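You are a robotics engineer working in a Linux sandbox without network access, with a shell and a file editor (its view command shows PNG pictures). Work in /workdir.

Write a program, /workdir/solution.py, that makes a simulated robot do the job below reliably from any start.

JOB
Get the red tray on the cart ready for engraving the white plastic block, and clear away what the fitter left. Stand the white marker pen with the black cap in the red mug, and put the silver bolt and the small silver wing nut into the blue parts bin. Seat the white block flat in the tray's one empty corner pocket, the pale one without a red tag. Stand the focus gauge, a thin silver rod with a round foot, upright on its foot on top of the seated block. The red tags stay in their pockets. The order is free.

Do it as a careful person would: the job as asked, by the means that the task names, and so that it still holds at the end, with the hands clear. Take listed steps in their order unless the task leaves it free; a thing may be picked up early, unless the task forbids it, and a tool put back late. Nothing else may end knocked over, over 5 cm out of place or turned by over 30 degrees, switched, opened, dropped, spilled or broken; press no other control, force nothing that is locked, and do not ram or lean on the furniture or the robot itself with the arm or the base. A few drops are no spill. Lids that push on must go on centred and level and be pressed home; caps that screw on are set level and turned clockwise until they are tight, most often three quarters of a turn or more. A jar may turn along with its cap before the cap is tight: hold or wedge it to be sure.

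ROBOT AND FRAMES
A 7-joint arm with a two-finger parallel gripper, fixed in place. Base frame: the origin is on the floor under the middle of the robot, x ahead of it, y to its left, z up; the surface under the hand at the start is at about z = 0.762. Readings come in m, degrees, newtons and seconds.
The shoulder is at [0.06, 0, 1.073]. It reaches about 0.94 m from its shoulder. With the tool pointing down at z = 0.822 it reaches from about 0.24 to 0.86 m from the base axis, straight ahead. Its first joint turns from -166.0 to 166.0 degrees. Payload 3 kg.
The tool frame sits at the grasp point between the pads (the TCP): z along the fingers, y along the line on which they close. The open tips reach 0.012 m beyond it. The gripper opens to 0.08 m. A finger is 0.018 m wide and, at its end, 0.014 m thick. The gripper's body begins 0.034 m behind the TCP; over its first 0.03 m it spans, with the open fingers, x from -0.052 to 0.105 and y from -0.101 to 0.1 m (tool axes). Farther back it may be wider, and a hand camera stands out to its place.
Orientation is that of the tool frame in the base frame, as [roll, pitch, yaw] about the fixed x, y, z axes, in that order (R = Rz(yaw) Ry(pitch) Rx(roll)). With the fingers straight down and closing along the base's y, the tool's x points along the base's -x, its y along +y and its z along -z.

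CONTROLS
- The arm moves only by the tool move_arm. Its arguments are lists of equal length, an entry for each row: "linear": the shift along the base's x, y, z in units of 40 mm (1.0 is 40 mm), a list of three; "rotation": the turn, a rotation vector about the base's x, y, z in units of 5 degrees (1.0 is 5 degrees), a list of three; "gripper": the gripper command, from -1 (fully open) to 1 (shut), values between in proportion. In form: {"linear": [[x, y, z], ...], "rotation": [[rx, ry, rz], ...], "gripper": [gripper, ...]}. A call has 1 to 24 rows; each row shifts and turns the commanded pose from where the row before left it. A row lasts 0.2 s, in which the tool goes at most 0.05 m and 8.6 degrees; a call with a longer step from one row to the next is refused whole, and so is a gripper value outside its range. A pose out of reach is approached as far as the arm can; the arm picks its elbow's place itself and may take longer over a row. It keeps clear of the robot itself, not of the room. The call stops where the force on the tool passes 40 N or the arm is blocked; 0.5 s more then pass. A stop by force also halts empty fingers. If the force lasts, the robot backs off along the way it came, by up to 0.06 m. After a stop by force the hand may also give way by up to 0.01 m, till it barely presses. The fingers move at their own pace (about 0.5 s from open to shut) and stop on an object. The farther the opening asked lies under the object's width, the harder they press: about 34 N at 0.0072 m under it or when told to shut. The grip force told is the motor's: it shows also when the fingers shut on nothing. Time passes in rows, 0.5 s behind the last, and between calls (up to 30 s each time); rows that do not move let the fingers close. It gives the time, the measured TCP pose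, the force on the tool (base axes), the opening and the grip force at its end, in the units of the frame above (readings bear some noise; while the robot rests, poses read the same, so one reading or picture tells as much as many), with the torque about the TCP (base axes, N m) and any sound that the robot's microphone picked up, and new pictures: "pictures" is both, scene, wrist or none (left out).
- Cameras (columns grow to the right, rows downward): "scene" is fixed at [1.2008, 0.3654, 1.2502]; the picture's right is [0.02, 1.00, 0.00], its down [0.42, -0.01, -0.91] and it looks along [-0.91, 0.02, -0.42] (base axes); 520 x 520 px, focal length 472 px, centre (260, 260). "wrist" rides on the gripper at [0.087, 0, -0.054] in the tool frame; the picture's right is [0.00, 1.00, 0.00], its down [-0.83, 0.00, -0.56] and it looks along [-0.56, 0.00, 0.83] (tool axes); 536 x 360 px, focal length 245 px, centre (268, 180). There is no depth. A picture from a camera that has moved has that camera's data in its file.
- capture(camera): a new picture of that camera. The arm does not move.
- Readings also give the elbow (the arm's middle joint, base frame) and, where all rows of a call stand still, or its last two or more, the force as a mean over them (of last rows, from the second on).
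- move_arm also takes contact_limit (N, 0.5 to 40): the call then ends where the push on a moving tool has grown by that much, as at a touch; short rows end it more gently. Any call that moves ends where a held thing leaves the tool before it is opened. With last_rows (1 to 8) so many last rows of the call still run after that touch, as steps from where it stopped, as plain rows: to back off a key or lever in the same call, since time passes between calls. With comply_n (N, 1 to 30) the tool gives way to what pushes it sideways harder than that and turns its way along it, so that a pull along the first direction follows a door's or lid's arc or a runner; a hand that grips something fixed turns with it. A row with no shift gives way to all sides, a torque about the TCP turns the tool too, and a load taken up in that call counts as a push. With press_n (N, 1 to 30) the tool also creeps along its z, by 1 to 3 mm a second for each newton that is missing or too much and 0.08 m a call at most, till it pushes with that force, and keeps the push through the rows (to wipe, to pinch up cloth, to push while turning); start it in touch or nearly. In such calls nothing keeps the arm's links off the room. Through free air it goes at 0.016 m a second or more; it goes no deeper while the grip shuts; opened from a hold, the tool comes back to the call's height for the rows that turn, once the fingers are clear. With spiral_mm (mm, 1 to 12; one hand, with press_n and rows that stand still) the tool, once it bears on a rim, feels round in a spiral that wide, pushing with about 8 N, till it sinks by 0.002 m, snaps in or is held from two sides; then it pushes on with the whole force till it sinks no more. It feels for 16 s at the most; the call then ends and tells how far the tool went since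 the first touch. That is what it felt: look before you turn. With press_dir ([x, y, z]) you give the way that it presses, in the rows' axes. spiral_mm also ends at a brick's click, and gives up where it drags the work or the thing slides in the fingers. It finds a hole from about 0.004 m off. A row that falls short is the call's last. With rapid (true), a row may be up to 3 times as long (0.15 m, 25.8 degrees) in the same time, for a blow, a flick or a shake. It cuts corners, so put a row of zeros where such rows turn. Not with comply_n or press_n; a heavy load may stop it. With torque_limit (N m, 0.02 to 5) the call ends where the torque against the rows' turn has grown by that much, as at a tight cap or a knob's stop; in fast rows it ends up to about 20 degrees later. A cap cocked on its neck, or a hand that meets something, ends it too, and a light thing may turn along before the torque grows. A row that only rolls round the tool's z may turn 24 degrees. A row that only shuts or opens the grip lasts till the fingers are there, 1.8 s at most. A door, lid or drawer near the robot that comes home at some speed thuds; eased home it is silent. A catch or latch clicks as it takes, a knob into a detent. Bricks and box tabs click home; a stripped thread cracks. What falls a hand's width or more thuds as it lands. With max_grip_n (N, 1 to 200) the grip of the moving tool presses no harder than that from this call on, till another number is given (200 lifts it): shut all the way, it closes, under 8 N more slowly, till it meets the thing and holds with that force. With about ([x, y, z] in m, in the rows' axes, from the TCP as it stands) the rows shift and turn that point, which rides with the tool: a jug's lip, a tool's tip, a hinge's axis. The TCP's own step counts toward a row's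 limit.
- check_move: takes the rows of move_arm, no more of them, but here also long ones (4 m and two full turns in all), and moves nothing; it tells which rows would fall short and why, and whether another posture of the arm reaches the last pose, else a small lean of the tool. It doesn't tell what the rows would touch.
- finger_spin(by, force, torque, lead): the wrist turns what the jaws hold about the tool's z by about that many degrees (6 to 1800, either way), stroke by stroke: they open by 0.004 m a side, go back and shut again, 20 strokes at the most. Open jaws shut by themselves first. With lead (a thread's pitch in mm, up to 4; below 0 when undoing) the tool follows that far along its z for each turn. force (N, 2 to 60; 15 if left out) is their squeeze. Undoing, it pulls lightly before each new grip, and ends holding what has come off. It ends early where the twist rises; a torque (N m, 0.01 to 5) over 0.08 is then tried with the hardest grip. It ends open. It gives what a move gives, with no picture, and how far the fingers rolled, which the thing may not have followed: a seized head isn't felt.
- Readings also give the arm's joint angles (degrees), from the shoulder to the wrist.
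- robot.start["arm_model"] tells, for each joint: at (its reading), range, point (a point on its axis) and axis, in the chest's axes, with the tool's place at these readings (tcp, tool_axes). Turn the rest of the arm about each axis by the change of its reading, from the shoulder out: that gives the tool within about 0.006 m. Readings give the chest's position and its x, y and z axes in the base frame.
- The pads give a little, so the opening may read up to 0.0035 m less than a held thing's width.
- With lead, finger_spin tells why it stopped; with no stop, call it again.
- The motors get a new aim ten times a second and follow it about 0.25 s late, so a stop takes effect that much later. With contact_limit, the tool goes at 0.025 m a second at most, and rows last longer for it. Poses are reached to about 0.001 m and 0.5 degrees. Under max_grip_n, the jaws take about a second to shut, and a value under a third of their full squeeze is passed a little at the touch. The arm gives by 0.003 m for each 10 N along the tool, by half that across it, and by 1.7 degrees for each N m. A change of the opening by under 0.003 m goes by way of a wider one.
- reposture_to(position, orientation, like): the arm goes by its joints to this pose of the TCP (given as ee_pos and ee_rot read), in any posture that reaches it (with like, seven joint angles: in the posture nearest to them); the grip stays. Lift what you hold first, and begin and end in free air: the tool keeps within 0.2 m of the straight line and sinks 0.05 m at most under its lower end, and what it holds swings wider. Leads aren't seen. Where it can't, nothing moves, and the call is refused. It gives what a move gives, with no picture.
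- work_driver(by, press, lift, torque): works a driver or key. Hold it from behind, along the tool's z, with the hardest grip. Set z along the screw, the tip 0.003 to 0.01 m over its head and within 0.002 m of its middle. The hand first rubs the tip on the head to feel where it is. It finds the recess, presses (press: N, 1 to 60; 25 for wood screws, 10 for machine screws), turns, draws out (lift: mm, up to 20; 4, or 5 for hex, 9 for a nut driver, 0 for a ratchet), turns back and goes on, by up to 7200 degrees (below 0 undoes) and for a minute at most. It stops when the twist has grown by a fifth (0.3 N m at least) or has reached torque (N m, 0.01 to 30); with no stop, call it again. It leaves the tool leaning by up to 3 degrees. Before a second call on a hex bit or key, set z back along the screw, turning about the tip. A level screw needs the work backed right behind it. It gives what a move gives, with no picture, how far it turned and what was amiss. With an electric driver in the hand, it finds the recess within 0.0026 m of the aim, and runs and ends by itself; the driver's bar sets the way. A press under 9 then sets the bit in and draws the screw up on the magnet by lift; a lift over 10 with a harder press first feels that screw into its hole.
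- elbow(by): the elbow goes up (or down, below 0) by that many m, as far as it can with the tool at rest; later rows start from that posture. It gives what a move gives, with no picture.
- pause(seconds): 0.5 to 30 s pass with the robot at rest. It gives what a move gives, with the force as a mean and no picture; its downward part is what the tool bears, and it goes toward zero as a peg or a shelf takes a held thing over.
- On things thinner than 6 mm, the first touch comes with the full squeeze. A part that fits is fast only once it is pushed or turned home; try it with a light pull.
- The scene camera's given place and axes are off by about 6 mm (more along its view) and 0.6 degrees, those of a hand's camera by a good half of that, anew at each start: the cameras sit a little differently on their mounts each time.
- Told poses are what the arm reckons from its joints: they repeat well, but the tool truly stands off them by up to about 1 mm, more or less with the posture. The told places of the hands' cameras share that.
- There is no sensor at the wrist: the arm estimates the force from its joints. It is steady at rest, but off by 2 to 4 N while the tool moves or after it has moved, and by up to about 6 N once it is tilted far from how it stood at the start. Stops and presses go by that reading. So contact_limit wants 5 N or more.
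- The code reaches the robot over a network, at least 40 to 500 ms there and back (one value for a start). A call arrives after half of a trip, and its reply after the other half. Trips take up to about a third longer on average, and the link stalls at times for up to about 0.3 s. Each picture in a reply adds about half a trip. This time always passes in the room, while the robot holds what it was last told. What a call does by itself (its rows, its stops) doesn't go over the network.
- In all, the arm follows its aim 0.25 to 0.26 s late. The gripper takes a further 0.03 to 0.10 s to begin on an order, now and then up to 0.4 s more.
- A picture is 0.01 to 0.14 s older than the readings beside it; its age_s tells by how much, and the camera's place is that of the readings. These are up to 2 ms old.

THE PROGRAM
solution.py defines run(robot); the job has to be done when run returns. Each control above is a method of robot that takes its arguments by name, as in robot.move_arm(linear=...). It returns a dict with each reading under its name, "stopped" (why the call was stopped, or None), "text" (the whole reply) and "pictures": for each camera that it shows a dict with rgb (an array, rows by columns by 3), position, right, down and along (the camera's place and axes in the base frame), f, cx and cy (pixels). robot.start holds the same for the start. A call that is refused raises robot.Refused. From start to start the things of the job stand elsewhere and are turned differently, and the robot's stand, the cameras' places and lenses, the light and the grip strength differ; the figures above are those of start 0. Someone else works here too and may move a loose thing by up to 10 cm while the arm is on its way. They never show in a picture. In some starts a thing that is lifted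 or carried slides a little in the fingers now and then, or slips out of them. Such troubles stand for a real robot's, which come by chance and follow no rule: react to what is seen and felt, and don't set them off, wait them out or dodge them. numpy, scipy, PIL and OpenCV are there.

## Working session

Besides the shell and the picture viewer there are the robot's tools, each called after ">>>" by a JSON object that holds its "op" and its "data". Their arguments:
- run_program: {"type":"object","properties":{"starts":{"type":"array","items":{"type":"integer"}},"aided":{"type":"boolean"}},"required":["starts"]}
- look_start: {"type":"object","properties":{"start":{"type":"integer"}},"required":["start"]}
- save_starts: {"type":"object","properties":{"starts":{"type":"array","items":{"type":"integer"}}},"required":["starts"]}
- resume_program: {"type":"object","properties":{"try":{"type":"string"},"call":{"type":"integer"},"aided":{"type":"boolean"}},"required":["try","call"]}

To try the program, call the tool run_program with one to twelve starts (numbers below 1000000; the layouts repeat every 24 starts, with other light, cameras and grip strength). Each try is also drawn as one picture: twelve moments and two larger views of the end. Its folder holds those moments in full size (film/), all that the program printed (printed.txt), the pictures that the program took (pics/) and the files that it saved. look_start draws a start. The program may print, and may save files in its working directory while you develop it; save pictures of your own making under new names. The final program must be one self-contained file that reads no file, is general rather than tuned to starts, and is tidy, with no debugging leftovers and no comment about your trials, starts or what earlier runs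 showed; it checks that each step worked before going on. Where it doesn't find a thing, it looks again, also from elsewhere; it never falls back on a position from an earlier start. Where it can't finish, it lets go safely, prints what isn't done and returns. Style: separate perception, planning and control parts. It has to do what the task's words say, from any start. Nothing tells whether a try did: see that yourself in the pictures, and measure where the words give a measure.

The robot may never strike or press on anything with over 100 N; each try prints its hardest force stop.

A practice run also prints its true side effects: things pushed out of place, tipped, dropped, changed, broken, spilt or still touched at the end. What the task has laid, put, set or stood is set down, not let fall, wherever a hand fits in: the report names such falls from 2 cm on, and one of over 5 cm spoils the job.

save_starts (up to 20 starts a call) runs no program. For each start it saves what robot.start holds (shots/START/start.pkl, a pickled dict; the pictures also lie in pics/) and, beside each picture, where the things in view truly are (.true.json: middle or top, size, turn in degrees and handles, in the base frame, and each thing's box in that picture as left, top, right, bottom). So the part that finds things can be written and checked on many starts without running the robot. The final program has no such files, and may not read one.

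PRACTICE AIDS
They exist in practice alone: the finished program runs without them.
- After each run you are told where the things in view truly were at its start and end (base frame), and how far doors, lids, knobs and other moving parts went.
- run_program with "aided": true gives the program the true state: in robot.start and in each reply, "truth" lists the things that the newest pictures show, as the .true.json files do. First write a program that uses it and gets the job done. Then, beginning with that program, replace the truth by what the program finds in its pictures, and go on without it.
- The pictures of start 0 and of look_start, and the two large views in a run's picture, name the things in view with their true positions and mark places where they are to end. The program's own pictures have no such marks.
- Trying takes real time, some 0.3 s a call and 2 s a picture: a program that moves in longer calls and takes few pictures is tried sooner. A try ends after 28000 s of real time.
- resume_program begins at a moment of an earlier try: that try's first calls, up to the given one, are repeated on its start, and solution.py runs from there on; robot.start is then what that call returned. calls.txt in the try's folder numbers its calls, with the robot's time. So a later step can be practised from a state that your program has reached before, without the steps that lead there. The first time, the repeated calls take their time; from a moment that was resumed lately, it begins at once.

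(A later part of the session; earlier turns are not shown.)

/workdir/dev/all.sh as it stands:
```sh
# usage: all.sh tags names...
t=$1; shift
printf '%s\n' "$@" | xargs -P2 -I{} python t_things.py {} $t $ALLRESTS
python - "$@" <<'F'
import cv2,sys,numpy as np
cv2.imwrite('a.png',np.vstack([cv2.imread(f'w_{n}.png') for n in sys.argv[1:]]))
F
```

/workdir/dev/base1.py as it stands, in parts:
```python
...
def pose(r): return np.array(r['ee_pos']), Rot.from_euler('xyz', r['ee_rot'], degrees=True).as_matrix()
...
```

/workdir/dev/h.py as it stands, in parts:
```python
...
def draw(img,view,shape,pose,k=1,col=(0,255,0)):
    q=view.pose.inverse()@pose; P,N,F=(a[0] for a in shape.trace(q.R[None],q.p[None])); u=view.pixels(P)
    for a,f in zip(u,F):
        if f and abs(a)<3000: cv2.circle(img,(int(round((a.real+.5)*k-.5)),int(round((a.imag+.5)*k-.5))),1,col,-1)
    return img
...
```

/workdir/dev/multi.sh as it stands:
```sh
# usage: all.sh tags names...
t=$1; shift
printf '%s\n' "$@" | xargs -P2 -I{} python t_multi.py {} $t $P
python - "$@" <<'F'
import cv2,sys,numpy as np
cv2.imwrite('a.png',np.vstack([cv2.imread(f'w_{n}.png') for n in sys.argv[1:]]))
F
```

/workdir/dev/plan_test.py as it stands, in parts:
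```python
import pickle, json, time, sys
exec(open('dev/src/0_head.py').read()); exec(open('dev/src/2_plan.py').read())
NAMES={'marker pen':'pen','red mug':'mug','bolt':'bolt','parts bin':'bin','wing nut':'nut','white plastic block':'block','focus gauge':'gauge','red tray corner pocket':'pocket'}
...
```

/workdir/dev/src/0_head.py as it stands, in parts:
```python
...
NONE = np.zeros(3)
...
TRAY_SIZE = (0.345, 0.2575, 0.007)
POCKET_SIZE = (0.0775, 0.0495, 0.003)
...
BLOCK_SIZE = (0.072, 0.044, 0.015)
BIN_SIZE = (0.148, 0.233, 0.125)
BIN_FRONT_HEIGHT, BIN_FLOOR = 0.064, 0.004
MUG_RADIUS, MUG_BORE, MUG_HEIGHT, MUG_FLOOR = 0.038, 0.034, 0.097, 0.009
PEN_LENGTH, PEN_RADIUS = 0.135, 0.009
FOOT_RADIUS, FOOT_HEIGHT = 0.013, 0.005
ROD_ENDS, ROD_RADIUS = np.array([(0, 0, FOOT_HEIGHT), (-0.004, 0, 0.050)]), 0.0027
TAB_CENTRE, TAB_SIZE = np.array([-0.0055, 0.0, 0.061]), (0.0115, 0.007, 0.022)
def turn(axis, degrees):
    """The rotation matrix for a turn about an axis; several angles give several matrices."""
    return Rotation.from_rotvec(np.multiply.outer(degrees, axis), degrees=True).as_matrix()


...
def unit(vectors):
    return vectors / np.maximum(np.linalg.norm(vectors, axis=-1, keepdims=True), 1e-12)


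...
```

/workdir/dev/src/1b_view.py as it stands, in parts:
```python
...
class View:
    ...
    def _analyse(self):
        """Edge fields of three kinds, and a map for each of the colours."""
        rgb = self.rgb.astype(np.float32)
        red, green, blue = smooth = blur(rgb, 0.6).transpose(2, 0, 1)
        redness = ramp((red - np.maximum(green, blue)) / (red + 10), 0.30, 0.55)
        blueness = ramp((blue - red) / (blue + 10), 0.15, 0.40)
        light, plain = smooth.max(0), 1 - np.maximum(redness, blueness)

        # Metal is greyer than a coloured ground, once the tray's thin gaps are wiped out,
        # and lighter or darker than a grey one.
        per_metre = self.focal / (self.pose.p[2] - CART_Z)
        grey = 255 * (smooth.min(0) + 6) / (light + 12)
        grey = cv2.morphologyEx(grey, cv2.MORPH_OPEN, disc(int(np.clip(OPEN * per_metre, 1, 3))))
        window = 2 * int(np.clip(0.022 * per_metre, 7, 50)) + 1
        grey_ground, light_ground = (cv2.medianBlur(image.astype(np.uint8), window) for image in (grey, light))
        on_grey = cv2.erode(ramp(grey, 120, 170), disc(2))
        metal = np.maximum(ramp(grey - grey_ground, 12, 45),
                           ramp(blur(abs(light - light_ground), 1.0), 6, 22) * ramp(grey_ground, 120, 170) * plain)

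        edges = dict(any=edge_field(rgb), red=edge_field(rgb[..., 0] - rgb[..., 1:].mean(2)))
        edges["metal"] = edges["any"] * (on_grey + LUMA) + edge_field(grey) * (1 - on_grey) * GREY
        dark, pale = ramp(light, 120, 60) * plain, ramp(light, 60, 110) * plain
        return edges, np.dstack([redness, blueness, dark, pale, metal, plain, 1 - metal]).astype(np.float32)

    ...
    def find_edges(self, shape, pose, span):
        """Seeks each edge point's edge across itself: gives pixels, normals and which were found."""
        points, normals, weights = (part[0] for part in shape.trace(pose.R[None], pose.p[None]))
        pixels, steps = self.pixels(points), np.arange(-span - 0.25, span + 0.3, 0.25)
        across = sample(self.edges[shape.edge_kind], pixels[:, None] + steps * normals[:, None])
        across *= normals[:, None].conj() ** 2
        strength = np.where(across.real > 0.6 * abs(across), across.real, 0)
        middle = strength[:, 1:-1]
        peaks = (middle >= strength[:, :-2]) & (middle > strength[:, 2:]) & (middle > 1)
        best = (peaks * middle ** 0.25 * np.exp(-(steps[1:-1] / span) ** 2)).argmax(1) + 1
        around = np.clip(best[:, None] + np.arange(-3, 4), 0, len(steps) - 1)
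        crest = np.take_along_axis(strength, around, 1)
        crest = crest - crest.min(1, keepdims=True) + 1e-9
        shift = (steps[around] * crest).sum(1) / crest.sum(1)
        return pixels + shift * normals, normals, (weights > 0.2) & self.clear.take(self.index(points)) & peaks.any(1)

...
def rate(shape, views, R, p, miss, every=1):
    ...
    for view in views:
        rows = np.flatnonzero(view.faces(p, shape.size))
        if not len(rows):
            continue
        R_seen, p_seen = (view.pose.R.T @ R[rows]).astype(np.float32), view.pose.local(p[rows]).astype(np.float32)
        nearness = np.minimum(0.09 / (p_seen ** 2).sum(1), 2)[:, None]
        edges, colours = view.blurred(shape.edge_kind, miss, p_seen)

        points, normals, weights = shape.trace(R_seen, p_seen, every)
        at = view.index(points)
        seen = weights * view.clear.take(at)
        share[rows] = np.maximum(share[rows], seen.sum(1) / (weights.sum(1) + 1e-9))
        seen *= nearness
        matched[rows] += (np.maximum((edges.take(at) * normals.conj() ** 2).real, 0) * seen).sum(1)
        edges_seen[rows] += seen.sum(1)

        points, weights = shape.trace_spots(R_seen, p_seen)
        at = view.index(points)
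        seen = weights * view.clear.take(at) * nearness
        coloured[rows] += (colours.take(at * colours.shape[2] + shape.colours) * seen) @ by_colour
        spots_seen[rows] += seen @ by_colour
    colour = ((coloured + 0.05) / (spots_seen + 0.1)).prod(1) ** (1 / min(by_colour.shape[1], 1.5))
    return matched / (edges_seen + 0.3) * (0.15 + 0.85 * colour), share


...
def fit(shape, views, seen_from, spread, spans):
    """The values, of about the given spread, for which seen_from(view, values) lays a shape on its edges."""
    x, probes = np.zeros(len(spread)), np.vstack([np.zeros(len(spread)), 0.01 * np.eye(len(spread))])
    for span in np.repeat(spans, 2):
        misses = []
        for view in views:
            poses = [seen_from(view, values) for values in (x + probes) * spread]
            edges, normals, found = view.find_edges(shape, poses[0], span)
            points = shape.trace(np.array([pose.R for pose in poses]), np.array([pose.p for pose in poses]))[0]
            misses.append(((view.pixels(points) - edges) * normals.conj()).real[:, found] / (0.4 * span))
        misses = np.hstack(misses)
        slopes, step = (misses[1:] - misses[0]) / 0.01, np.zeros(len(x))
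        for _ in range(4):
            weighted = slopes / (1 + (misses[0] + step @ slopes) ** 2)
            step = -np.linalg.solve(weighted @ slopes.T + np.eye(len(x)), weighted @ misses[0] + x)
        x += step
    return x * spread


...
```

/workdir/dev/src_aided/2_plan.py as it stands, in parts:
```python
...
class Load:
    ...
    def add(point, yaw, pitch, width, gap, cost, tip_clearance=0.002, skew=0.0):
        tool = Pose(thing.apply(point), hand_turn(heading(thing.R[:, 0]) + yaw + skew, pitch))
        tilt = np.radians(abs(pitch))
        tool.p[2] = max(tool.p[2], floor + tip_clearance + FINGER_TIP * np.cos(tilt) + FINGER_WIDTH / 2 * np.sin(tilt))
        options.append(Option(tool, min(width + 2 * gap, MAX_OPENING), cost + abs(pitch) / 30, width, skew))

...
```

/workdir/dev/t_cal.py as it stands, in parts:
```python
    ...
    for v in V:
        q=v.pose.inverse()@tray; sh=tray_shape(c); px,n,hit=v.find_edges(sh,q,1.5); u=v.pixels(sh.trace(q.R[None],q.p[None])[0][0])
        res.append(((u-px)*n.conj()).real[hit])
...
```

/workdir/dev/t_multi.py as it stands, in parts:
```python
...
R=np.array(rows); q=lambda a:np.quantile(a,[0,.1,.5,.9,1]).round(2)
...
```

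View /workdir/dev/a.png

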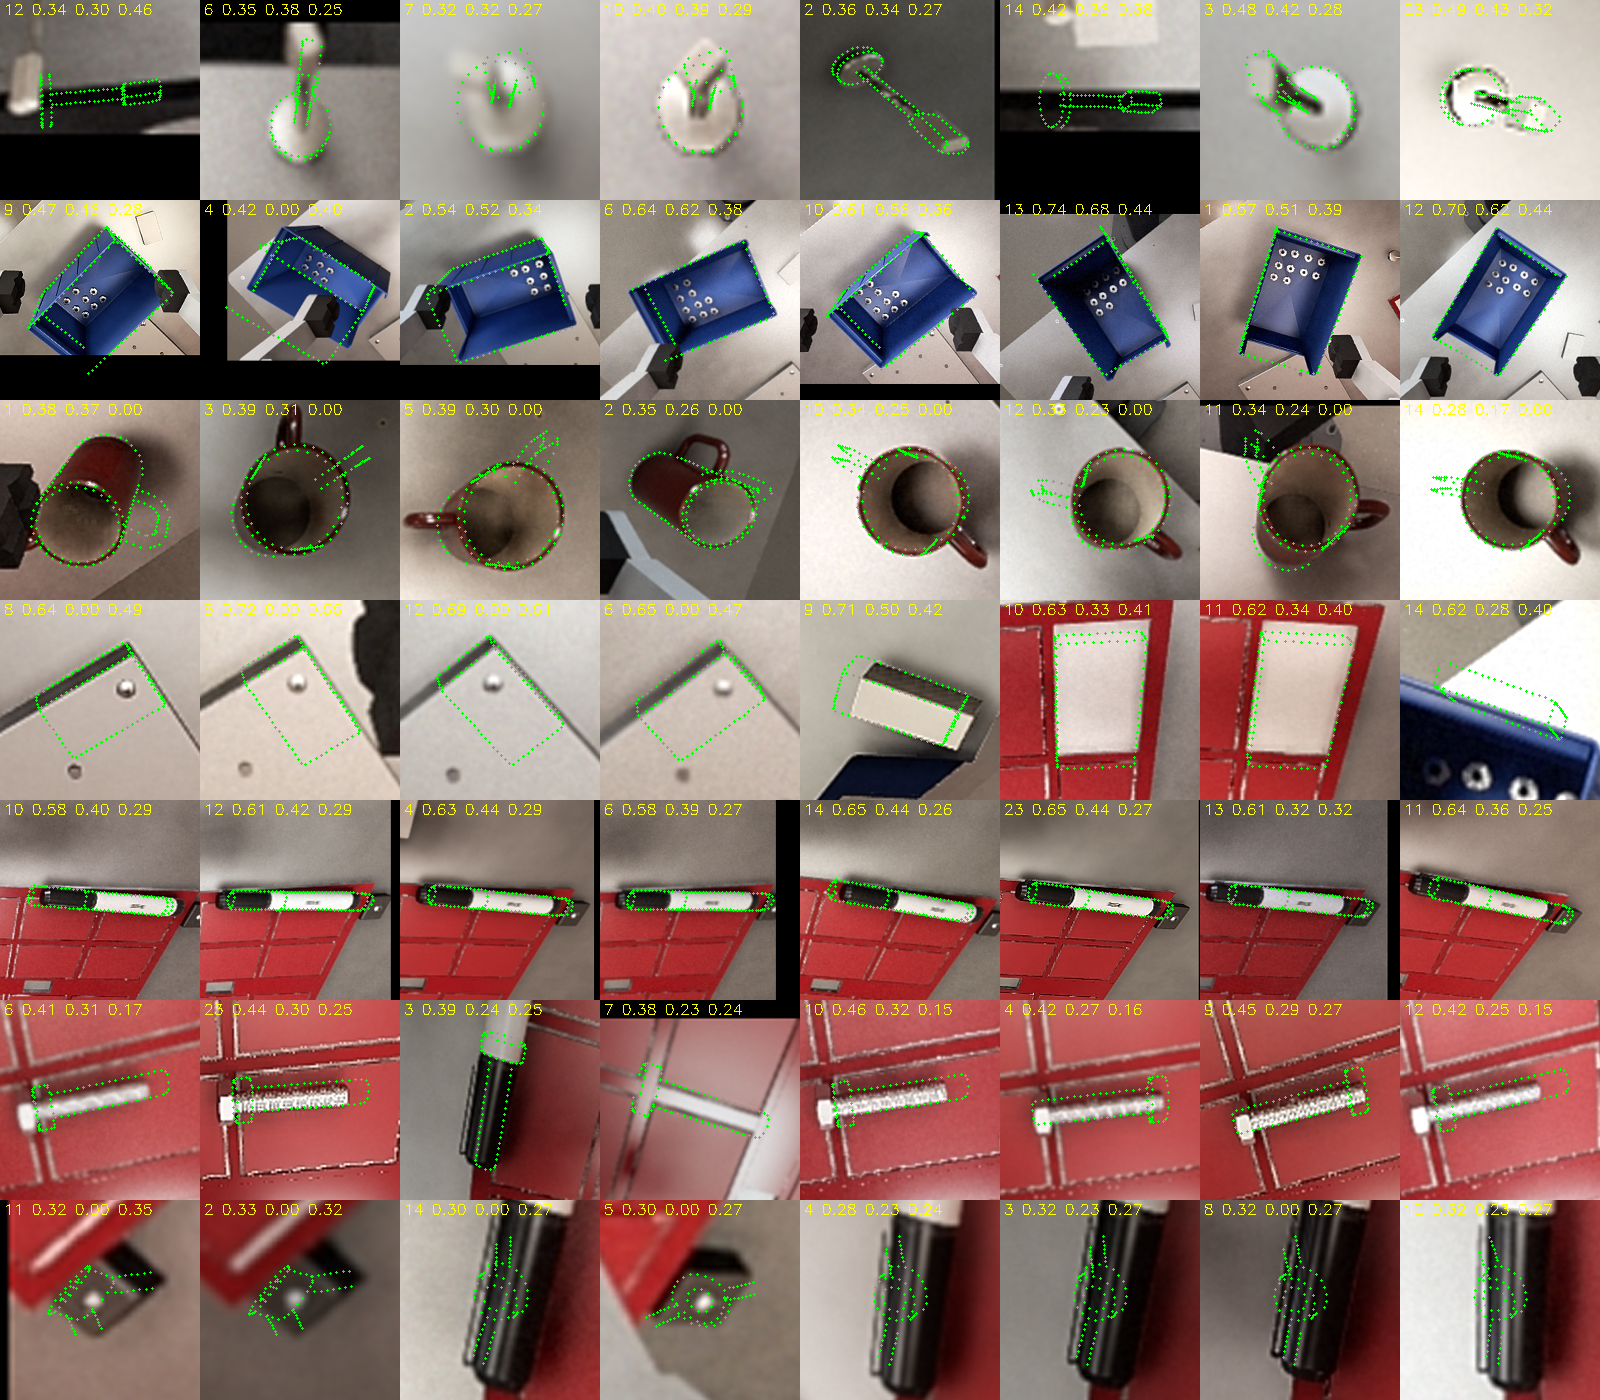

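```bash
cd /workdir/dev && cat > src/1a_shapes.py <<'E'


# ======================================================================================
# Perception
# ======================================================================================

RED, BLUE, DARK, PALE, PLAIN, METAL, BARE = range(7)


class Shape:
    """What a thing looks like: marks along its edges, and marks of a known colour.

    A mark has a point, a tangent, two faces of which one must be turned to the camera, and two
    half-axes. These span the cross-section of a round part, whose outline shifts with the view.
    """

    def __init__(self, spacing, edge_kind="any"):
        self.spacing, self.edge_kind = spacing, edge_kind
        self.edges, self.spots, self.colours = np.zeros((0, 6, 3)), np.zeros((0, 6, 3)), np.zeros(0, int)

    @property
    def size(self):
        return np.linalg.norm(self.edges[:, 0], axis=1).max()

    def _add(self, parts, colour):
        marks = np.stack(np.broadcast_arrays(*parts), 1)
        if colour is None:
            self.edges = np.vstack([self.edges, marks])
        else:
            self.spots = np.vstack([self.spots, marks[::2]])
            self.colours = np.append(self.colours, [colour] * len(marks[::2]))
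        return self

    def line(self, a, b, colour=None, faces=(NONE, NONE), half_axes=(NONE, NONE)):
        along = np.subtract(b, a)
        points = np.linspace(a, b, 2 * int(np.ceil(np.linalg.norm(along) / self.spacing)) + 1)[1::2]
        return self._add((points, unit(along), *faces, *half_axes), colour)

    def path(self, corners, colour=None):
        for a, b in zip(corners, corners[1:]):
            self.line(a, b, colour)
        return self

    def rod(self, a, b, radius, colour=None, thin=None):
        """Both outlines of a round part, flattened along y if thin is given."""
        half_axes = (radius * unit(np.cross(np.subtract(b, a), Y)), (thin or radius) * Y)
        return self.line(a, b, colour, half_axes=half_axes).line(b, a, colour, half_axes=half_axes)

    def ring(self, centre, axis, radius, colour=None, on="rim"):
        """A circle round an axis, on a part's "side", on its "end", or on the "rim" between them."""
        count = max(8, int(2 * np.pi * radius / self.spacing))
        out = turn(axis, np.arange(count) * 360 / count) @ Y
        faces = (axis if on == "end" else out, out if on == "side" else axis)
        return self._add((centre + radius * out, np.cross(axis, out), *faces, NONE, NONE), colour)

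    def box(self, centre, size):
        half = np.array(size) / 2
        for (along, u, v), i, j in product(((X, Y, Z), (Y, Z, X), (Z, X, Y)), (-1, 1), (-1, 1)):
            middle = centre + half * (i * u + j * v)
            self.line(middle - half * along, middle + half * along, faces=(i * u, j * v))
        return self


def trace(marks, R, p):
    """For poses of marks in a camera's frame: their points, their normals in the picture, and weights.

    A weight is zero where the mark is turned away, and small where its line is seen end on.
    """
    points, tangents, face_a, face_b, half_a, half_b = marks.transpose(1, 2, 0).astype(p.dtype)
    eye = -np.einsum("ni,nij->nj", p, R)

    def towards_eye(vectors):
        return eye @ vectors - (points * vectors).sum(0)

    facing = np.maximum(towards_eye(face_a), towards_eye(face_b)) >= 0
    a, b = (towards_eye(np.cross(half, tangents, axis=0))[:, None] for half in (half_a, half_b))
    seen = R @ (points + (a * half_a + b * half_b) / (np.sqrt(a * a + b * b) + 1e-12)) + p[..., None]
    (x, y, z), (dx, dy, dz) = seen.transpose(1, 0, 2), (R @ tangents).transpose(1, 0, 2)
    normals = (dy * z - dz * y) + 1j * (dz * x - dx * z)
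    lengths = abs(normals) + 1e-9
    return seen.transpose(0, 2, 1), normals / lengths, facing * lengths / np.sqrt(x * x + y * y + z * z)


def rectangle(centre, size):
    return centre + np.array([(1, 1, 0), (1, -1, 0), (-1, -1, 0), (-1, 1, 0), (1, 1, 0)]) * size / 2


def tray_shape(pocket=None):
    top = TRAY_SIZE[2] * Z
    shape = Shape(0.012, "red").path(rectangle(top, TRAY_SIZE))
    shape.path(rectangle(top, (0.32, 0.08, 0)), RED).path(rectangle(top, (0.14, 0.22, 0)), RED)
    shape.path(rectangle(NONE, np.add(TRAY_SIZE, 0.04)), PLAIN)
    if pocket is not None:
        shape.spacing = 0.005
        shape.path(rectangle(top + (*pocket, 0), POCKET_SIZE))
    return shape


def bin_shape():
    x, y, z = BIN_SIZE[0] / 2, BIN_SIZE[1] / 2, BIN_SIZE[2]
    shape = Shape(0.012).path([(-x, -y, z), (-x, y, z), (x, y, z), (x, -y, z)])
    for along, height in ((-y, BIN_FRONT_HEIGHT), (-y + 0.008, BIN_FRONT_HEIGHT), (BIN_LEDGE, z)):
        shape.line((-x, along, height), (x, along, height))
    for side in (-1, 1):
        shape.line((side * x, -y, 0), (side * x, -y, z))
        shape.line((side * x, y, 0), (side * x, y, z), faces=(side * X, Y))
        shape.line((side * x, -y, 0), (side * x, y, 0), faces=(side * X, -Z))
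        shape.line((-x, side * y, 0), (x, side * y, 0), faces=(side * Y, -Z))
    shape.path([(-0.066, -0.1, 0.11), (-0.066, 0.108, 0.118), (0.066, 0.108, 0.118), (0.066, -0.1, 0.11)], BLUE)
    return shape.path(rectangle(0.02 * Z, (0.124, 0.2, 0)), BLUE)


def mug_shape():
    rim = MUG_HEIGHT * Z
    shape = Shape(0.007).rod(NONE, rim, MUG_RADIUS).ring(NONE, -Z, MUG_RADIUS)
    shape.ring(rim, Z, MUG_RADIUS).ring(rim, Z, MUG_BORE)
    handle = np.array([(0.040, 0, 0.083), (0.060, 0, 0.083), (0.071, 0, 0.070),
                       (0.071, 0, 0.034), (0.060, 0, 0.021), (0.040, 0, 0.021)])
    for a, b in zip(handle, handle[1:]):
        shape.rod(a, b, 0.005).line(a, b, RED)
    for height in (0.03, 0.07):
        shape.ring(height * Z, Z, MUG_RADIUS - 0.002, RED, on="side")
    return shape.ring(rim, Z, 0.02, PLAIN)


def block_shape():
    top = BLOCK_SIZE[2] / 2 * Z
    return Shape(0.004).box(NONE, BLOCK_SIZE).path(rectangle(top / 2, (0.06, 0.032, 0)), PALE)


def gauge_shape():
    tab = TAB_CENTRE - 0.009 * Z, TAB_CENTRE + 0.009 * Z
    shape = Shape(0.003, "metal").ring(NONE, -Z, FOOT_RADIUS).ring(FOOT_HEIGHT * Z, Z, FOOT_RADIUS)
    shape.rod(*ROD_ENDS, ROD_RADIUS).box(TAB_CENTRE, TAB_SIZE)
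    shape.line(*ROD_ENDS, METAL).line(*tab, METAL).ring(FOOT_HEIGHT / 2 * Z, Z, 0.009, METAL)
    return shape.rod(0.02 * Z, tab[1], 0.014, BARE)


def pen_shape():
    plug, cap, end = -0.062 * X, 0.018 * X, PEN_LENGTH / 2 * X
    shape = Shape(0.004).rod(-end, cap, 0.0083).rod(cap, end, PEN_RADIUS)
    shape.ring(plug, X, 0.0083, on="side").ring(cap, X, PEN_RADIUS, on="side")
    shape.ring(-end, -X, 0.0078).ring(end, X, 0.0075)
    return shape.rod(0.95 * plug, 0.6 * cap, 0.005, PALE).rod(1.4 * cap, 0.95 * end, 0.0055, DARK)


def bolt_shape():
    head, neck, tip = -0.029 * X, -0.0225 * X, 0.029 * X
    shape = Shape(0.003, "metal").rod(neck, tip, 0.0048).rod(head, neck, 0.009)
    shape.ring(head, -X, 0.0088).ring(neck, X, 0.009).ring(tip, X, 0.0045)
    shape.line(neck, tip, METAL).rod(head, neck, 0.0065, METAL)
    return shape.rod(0.6 * neck, tip, 0.009, BARE).line(1.2 * tip, 1.5 * tip, BARE)


def nut_shape():
    top = 0.009 * Z
    shape = Shape(0.002, "metal").rod(NONE, top, 0.0067).ring(NONE, -Z, 0.0075).ring(top, Z, 0.0058)
    shape.ring(NONE, -Z, 0.0033, on="end").ring(top, Z, 0.0033, on="end").ring(0.8 * top, Z, 0.0046, METAL)
    for side in (-1, 1):
        root, tip = np.array([(side * 0.008, 0, 0.008), (side * 0.0168, 0, 0.0168)])
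        shape.rod(root, tip, 0.0033, thin=0.0018).line(root, tip, METAL).line(tip, root, METAL)
        shape.rod(1.4 * root, tip, 0.0075, BARE, thin=0.006).line(1.28 * tip, 1.7 * tip, BARE)
    return shape


SHAPES = dict(tray=tray_shape(), bin=bin_shape(), mug=mug_shape(), block=block_shape(),
              gauge=gauge_shape(), pen=pen_shape(), bolt=bolt_shape(), nut=nut_shape())
E
python - <<'E'
s=open('src/1b_view.py').read()
s=s.replace("shape.trace(pose.R[None], pose.p[None])","trace(shape.edges, pose.R[None], pose.p[None])")
s=s.replace("shape.trace(R_seen, p_seen, every)","trace(shape.edges[::every], R_seen, p_seen)")
s=s.replace("points, weights = shape.trace_spots(R_seen, p_seen)","points, _, weights = trace(shape.spots, R_seen, p_seen)")
s=s.replace("shape.trace(np.array(","trace(shape.edges, np.array(")
s=s.replace("dark, pale, metal, plain, 1 - metal]","dark, pale, plain, metal, 1 - metal]")
open('src/1b_view.py','w').write(s)
s=open('src/0_head.py').read()
s=s.replace("BIN_FRONT_HEIGHT, BIN_FLOOR = 0.064, 0.004","BIN_FRONT_HEIGHT, BIN_FLOOR, BIN_LEDGE = 0.064, 0.004, 0.101")
open('src/0_head.py','w').write(s)
for f in('h.py','t_cal.py'):
    s=open(f).read().replace("shape.trace(q.R","trace(shape.edges,q.R").replace("sh.trace(q.R","trace(sh.edges,q.R"); open(f,'w').write(s)
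E
export OMP_NUM_THREADS=1 OPENBLAS_NUM_THREADS=1; bash all.sh high,low gauge bolt nut;  bash multi.sh survey,calib gauge bin mug bolt nut
```

```text
gauge 24 wrong 1 good [0.   0.41 0.51 0.58 0.64] bad [0.   0.   0.   0.   0.18] err [1.13 1.75 2.39] yaw [ 4.37  8.98 11.26] bias [ 0.8 -0.1 -1.5] t 0.11
bolt 36 wrong 4 good [0.   0.35 0.44 0.53 0.58] bad [0.   0.   0.12 0.33 0.39] err [1.21 5.35 5.96] yaw [  1.73   2.83 178.53] bias [-0.1  0.1  1.6] t 0.11
nut 34 wrong 0 good [0.34 0.37 0.43 0.53 0.56] bad [0.   0.   0.   0.22 0.27] err [0.84 1.33 1.9 ] yaw [ 3.14 82.73 87.09] bias [ 0.2 -0.2 -0.9] t 0.1
bin [] 16 wrong 0 good [0.39 0.49 0.57] near/good [0.8  0.9  0.94] bad [0.32 0.38 0.44] err [2.66 5.3 ] yaw [0.5 1.1] bias [ 0.2 -1.9] t 1.5
mug [] 16 wrong 0 good [0.24 0.28 0.34] near/good [0.73 0.79 0.95] bad [0. 0. 0.] err [1.65 2.82] yaw [0.85 6.99] bias [0.3 0.1] t 1.1
gauge [] 16 wrong 2 good [0.   0.31 0.41] near/good [ 0.85  0.92 30.98] bad [0.27 0.33 0.36] err [0.93 1.77] yaw [ 2.48 14.38] bias [ 0.3 -0.4] t 4.6
bolt [] 16 wrong 0 good [0.4  0.4  0.44] near/good [0.57 0.66 0.69] bad [0.25 0.27 0.31] err [1.61 2.63] yaw [1.31 1.88] bias [0.6 1.5] t 2.6
nut [] 16 wrong 0 good [0.29 0.3  0.32] near/good [0.68 0.71 0.74] bad [0.2  0.23 0.25] err [0.8  1.83] yaw [ 3.65 10.73] bias [0.  0.1] t 2.5
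```

```bash
cd /workdir/dev; ls -la . src; cat src/0_head.py
```

```text
.:
total 17772
drwxr-xr-x 4 agent agent    4096 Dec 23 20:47 .
drwxr-xr-x 8 agent agent    4096 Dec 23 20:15 ..
-rw-r--r-- 1 agent agent 2111292 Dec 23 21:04 a.png
-rw-r--r-- 1 agent agent     243 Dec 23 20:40 all.sh
-rw-r--r-- 1 agent agent 3563906 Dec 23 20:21 b.png
-rw-r--r-- 1 agent agent    1347 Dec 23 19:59 base1.py
-rw-r--r-- 1 agent agent    6032 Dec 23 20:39 cal.pkl
-rw-r--r-- 1 agent agent     256 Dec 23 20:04 cal0.npy
-rw-r--r-- 1 agent agent    2571 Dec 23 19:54 explore1.py
-rw-r--r-- 1 agent agent    2528 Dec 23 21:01 h.py
-rw-r--r-- 1 agent agent    7328 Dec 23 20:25 job_truth.py
-rw-r--r-- 1 agent agent     428 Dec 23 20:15 lg.py
-rw-r--r-- 1 agent agent    1104 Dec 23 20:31 lost.py
-rw-r--r-- 1 agent agent     677 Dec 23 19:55 m.py
-rw-r--r-- 1 agent agent    3143 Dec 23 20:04 meas.py
-rw-r--r-- 1 agent agent     981 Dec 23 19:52 mont.py
-rw-r--r-- 1 agent agent     235 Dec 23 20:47 multi.sh
-rw-r--r-- 1 agent agent    1912 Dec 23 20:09 plan_test.py
-rw-r--r-- 1 agent agent    1781 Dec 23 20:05 planes.py
-rw-r--r-- 1 agent agent 2400650 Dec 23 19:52 scene0.png
-rw-r--r-- 1 agent agent 2378605 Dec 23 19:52 scene1.png
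-rw-r--r-- 1 agent agent 2313886 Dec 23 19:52 scene2.png
-rw-r--r-- 1 agent agent 2298947 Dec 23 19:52 scene3.png
drwxr-xr-x 2 agent agent    4096 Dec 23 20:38 src
drwxr-xr-x 2 agent agent    4096 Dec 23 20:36 src_aided
-rw-r--r-- 1 agent agent     691 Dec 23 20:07 t.py
-rw-r--r-- 1 agent agent    1407 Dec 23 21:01 t_cal.py
-rw-r--r-- 1 agent agent    1137 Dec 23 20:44 t_maps.py
-rw-r--r-- 1 agent agent    2004 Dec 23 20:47 t_multi.py
-rw-r--r-- 1 agent agent    1778 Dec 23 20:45 t_things.py
-rw-r--r-- 1 agent agent     562 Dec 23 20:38 t_tray.py
-rw-r--r-- 1 agent agent  509699 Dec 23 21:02 w_bin.png
-rw-r--r-- 1 agent agent  411735 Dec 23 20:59 w_block.png
-rw-r--r-- 1 agent agent  431413 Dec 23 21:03 w_bolt.png
-rw-r--r-- 1 agent agent  329767 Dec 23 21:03 w_gauge.png
-rw-r--r-- 1 agent agent  430607 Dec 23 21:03 w_mug.png
-rw-r--r-- 1 agent agent  409580 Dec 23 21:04 w_nut.png
-rw-r--r-- 1 agent agent  466976 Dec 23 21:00 w_pen.png

src:
total 64
drwxr-xr-x 2 agent agent  4096 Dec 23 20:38 .
drwxr-xr-x 4 agent agent  4096 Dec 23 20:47 ..
-rw-r--r-- 1 agent agent  6803 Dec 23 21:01 0_head.py
-rw-r--r-- 1 agent agent  7774 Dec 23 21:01 1a_shapes.py
-rw-r--r-- 1 agent agent 13745 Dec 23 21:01 1b_view.py
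-rw-r--r-- 1 agent agent 12824 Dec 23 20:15 2_plan.py
-rw-r--r-- 1 agent agent  4202 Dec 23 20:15 3_control.py
"""Clears the red tray, seats the white block in it and stands the focus gauge on the block.

The parts, in order: geometry, perception, planning, control, and the job that joins them.
Lengths are in metres and angles in degrees. Poses are in the base frame unless said otherwise.
"""
from dataclasses import dataclass
from itertools import product

import cv2
import numpy as np
from scipy.ndimage import map_coordinates
from scipy.spatial.transform import Rotation

# ======================================================================================
# Geometry
# ======================================================================================

X, Y, Z = np.eye(3)
NONE = np.zeros(3)

CART_Z = 0.762
TRAY_SIZE = (0.345, 0.2575, 0.007)
POCKET_SIZE = (0.0775, 0.0495, 0.003)
POCKET_COLUMNS = (-0.124, -0.0413, 0.0413, 0.124)
POCKET_ROWS = (-0.094, -0.0387, 0.0387, 0.094)
BLOCK_SIZE = (0.072, 0.044, 0.015)
BIN_SIZE = (0.148, 0.233, 0.125)
BIN_FRONT_HEIGHT, BIN_FLOOR, BIN_LEDGE = 0.064, 0.004, 0.101
MUG_RADIUS, MUG_BORE, MUG_HEIGHT, MUG_FLOOR = 0.038, 0.034, 0.097, 0.009
PEN_LENGTH, PEN_RADIUS = 0.135, 0.009
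FOOT_RADIUS, FOOT_HEIGHT = 0.013, 0.005
ROD_ENDS, ROD_RADIUS = np.array([(0, 0, FOOT_HEIGHT), (-0.004, 0, 0.050)]), 0.0027
TAB_CENTRE, TAB_SIZE = np.array([-0.0055, 0.0, 0.061]), (0.0115, 0.007, 0.022)


def turn(axis, degrees):
    """The rotation matrix for a turn about an axis; several angles give several matrices."""
    return Rotation.from_rotvec(np.multiply.outer(degrees, axis), degrees=True).as_matrix()


def wrap(degrees):
    return (degrees + 180.0) % 360.0 - 180.0


def heading(vector):
    return np.degrees(np.arctan2(vector[1], vector[0]))


def unit(vectors):
    return vectors / np.maximum(np.linalg.norm(vectors, axis=-1, keepdims=True), 1e-12)


class Pose:
    """A rigid placement that takes a point x to R x + p."""

    def __init__(self, p=(0.0, 0.0, 0.0), R=np.eye(3)):
        self.p = np.array(p, float)
        self.R = np.array(R, float)

    def __matmul__(self, other):
        return Pose(self.apply(other.p), self.R @ other.R)

    def apply(self, points):
        return np.asarray(points) @ self.R.T + self.p

    def local(self, points):
        return (np.asarray(points) - self.p) @ self.R

    def inverse(self):
        return Pose(-self.p @ self.R, self.R.T)

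    def raised(self, height):
        return Pose(self.p + height * Z, self.R)

    def distance(self, other):
        return float(np.linalg.norm(self.p - other.p))

    def angle(self, other):
        return float(np.degrees(Rotation.from_matrix(self.R.T @ other.R).magnitude()))


def hand_turn(yaw, pitch=0.0, roll=0.0):
    """Fingers down and the camera facing the heading yaw; pitch raises the camera's side."""
    return turn(Z, yaw) @ turn(X, roll) @ np.diag([-1.0, 1.0, -1.0]) @ turn(Y, pitch)


class Box:
    def __init__(self, centre, size, R=np.eye(3)):
        self.pose, self.half = Pose(centre, R), np.array(size) / 2

    def distance(self, points):
        beyond = np.abs(self.pose.local(points)) - self.half
        return np.linalg.norm(np.maximum(beyond, 0), axis=-1) + np.minimum(beyond.max(-1), 0)

    def surface(self, step):
        ticks = [np.linspace(-h, h, int(np.ceil(2 * h / step)) + 1) for h in self.half]
        grid = np.array(list(product(*ticks)))
        return self.pose.apply(grid[np.isclose(np.abs(grid), self.half).any(1)])


class Tube:
    """A cylinder about the z axis, solid unless it has a bore."""

    def __init__(self, radius, low, high, bore=None):
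        self.radius, self.low, self.high, self.bore = radius, low, high, bore

    def distance(self, points):
        r = np.hypot(points[..., 0], points[..., 1])
        side = r - self.radius if self.bore is None else np.maximum(r - self.radius, self.bore - r)
        end = np.maximum(points[..., 2] - self.high, self.low - points[..., 2])
        return np.hypot(np.maximum(side, 0), np.maximum(end, 0)) + np.minimum(np.maximum(side, end), 0)

    def surface(self, step):
        angles = np.linspace(0, 2 * np.pi, int(np.ceil(2 * np.pi * self.radius / step)), endpoint=False)
        heights = np.linspace(self.low, self.high, int(np.ceil((self.high - self.low) / step)) + 1)
        return np.array([(self.radius * np.cos(a), self.radius * np.sin(a), z) for a in angles for z in heights])


# Block, pen and bolt have their origins in their middles, the others under their feet.
SOLIDS = {
    "bin": [Box((side * 0.0725, 0, 0.0625), (0.005, BIN_SIZE[1], BIN_SIZE[2])) for side in (-1, 1)] + [
        Box((0, 0.113, 0.0625), (BIN_SIZE[0], 0.007, BIN_SIZE[2])),
        Box((0, 0.108, 0.115), (BIN_SIZE[0], 0.017, 0.020)),
        Box((0, -0.114, BIN_FRONT_HEIGHT / 2), (BIN_SIZE[0], 0.010, BIN_FRONT_HEIGHT)),
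        Box((0, 0, 0.006), (0.14, 0.22, 0.012))],
    "mug": [Tube(MUG_RADIUS, 0, MUG_HEIGHT, MUG_BORE), Box((0.057, 0, 0.052), (0.040, 0.012, 0.074))],
    "block": [Box(NONE, BLOCK_SIZE)],
    "gauge": [Tube(FOOT_RADIUS, 0, FOOT_HEIGHT), Box((-0.004, 0, 0.036), (0.015, 0.007, 0.072))],
    "pen": [Box(NONE, (PEN_LENGTH, 2 * PEN_RADIUS, 2 * PEN_RADIUS))],
    "bolt": [Box(NONE, (0.058, 0.010, 0.010)), Box((-0.0255, 0, 0), (0.007, 0.019, 0.017))],
    "nut": [Tube(0.007, 0, 0.009), Box((0, 0, 0.013), (0.038, 0.004, 0.012))],
}

# The ways each thing can rest on a level floor, the usual one first.
LEVEL = Pose()
RESTS = {
    "tray": [LEVEL], "bin": [LEVEL], "mug": [LEVEL],
    "block": [Pose(BLOCK_SIZE[2] / 2 * Z), Pose(BLOCK_SIZE[1] / 2 * Z, turn(X, 90))],
    "gauge": [LEVEL] + [Pose((0, side * 0.036, 0.013), turn(X, side * 98)) for side in (1, -1)],
    "pen": [Pose(PEN_RADIUS * Z)],
    "bolt": [Pose(0.007 * Z, turn(Y, 4)), Pose(0.029 * Z, turn(Y, -90))],
    "nut": [LEVEL, Pose(0.019 * Z, turn(X, 180)), Pose((0, 0.008, 0.0085), turn(X, 114))],
}

# The hand without its fingers, in the tool frame: palm, side box, camera with stalk, and wrist.
HAND_SOLIDS = [
    Box((0, 0, -0.047), (0.050, 0.203, 0.026)),
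    Box((0, 0, -0.084), (0.064, 0.204, 0.048)),
    Box((0, 0.008, -0.120), (0.072, 0.190, 0.024)),
    Box((0, -0.045, -0.135), (0.072, 0.090, 0.040)),
    Box((-0.041, 0, -0.067), (0.022, 0.032, 0.046)),
    Box((0.097, 0, -0.070), (0.026, 0.026, 0.026), turn(Y, -34)),
    Box((0.058, 0, -0.086), (0.066, 0.012, 0.012), turn(Y, -22)),
    Tube(0.045, -0.25, -0.10),
]
FINGER_TIP, FINGER_WIDTH = 0.012, 0.018
MAX_OPENING = 0.08


def finger_solids(opening):
    """Both fingers at an opening, in the tool frame."""
    return [Box((0, side * (opening / 2 + y), z), size) for side in (-1, 1) for y, z, size in (
        (0.0075, 0.0, (FINGER_WIDTH, 0.015, 2 * FINGER_TIP)),
        (0.0160, -0.024, (0.022, 0.020, 0.024)))]


def surface(solids, step):
    return np.vstack([solid.surface(step) for solid in solids])
```

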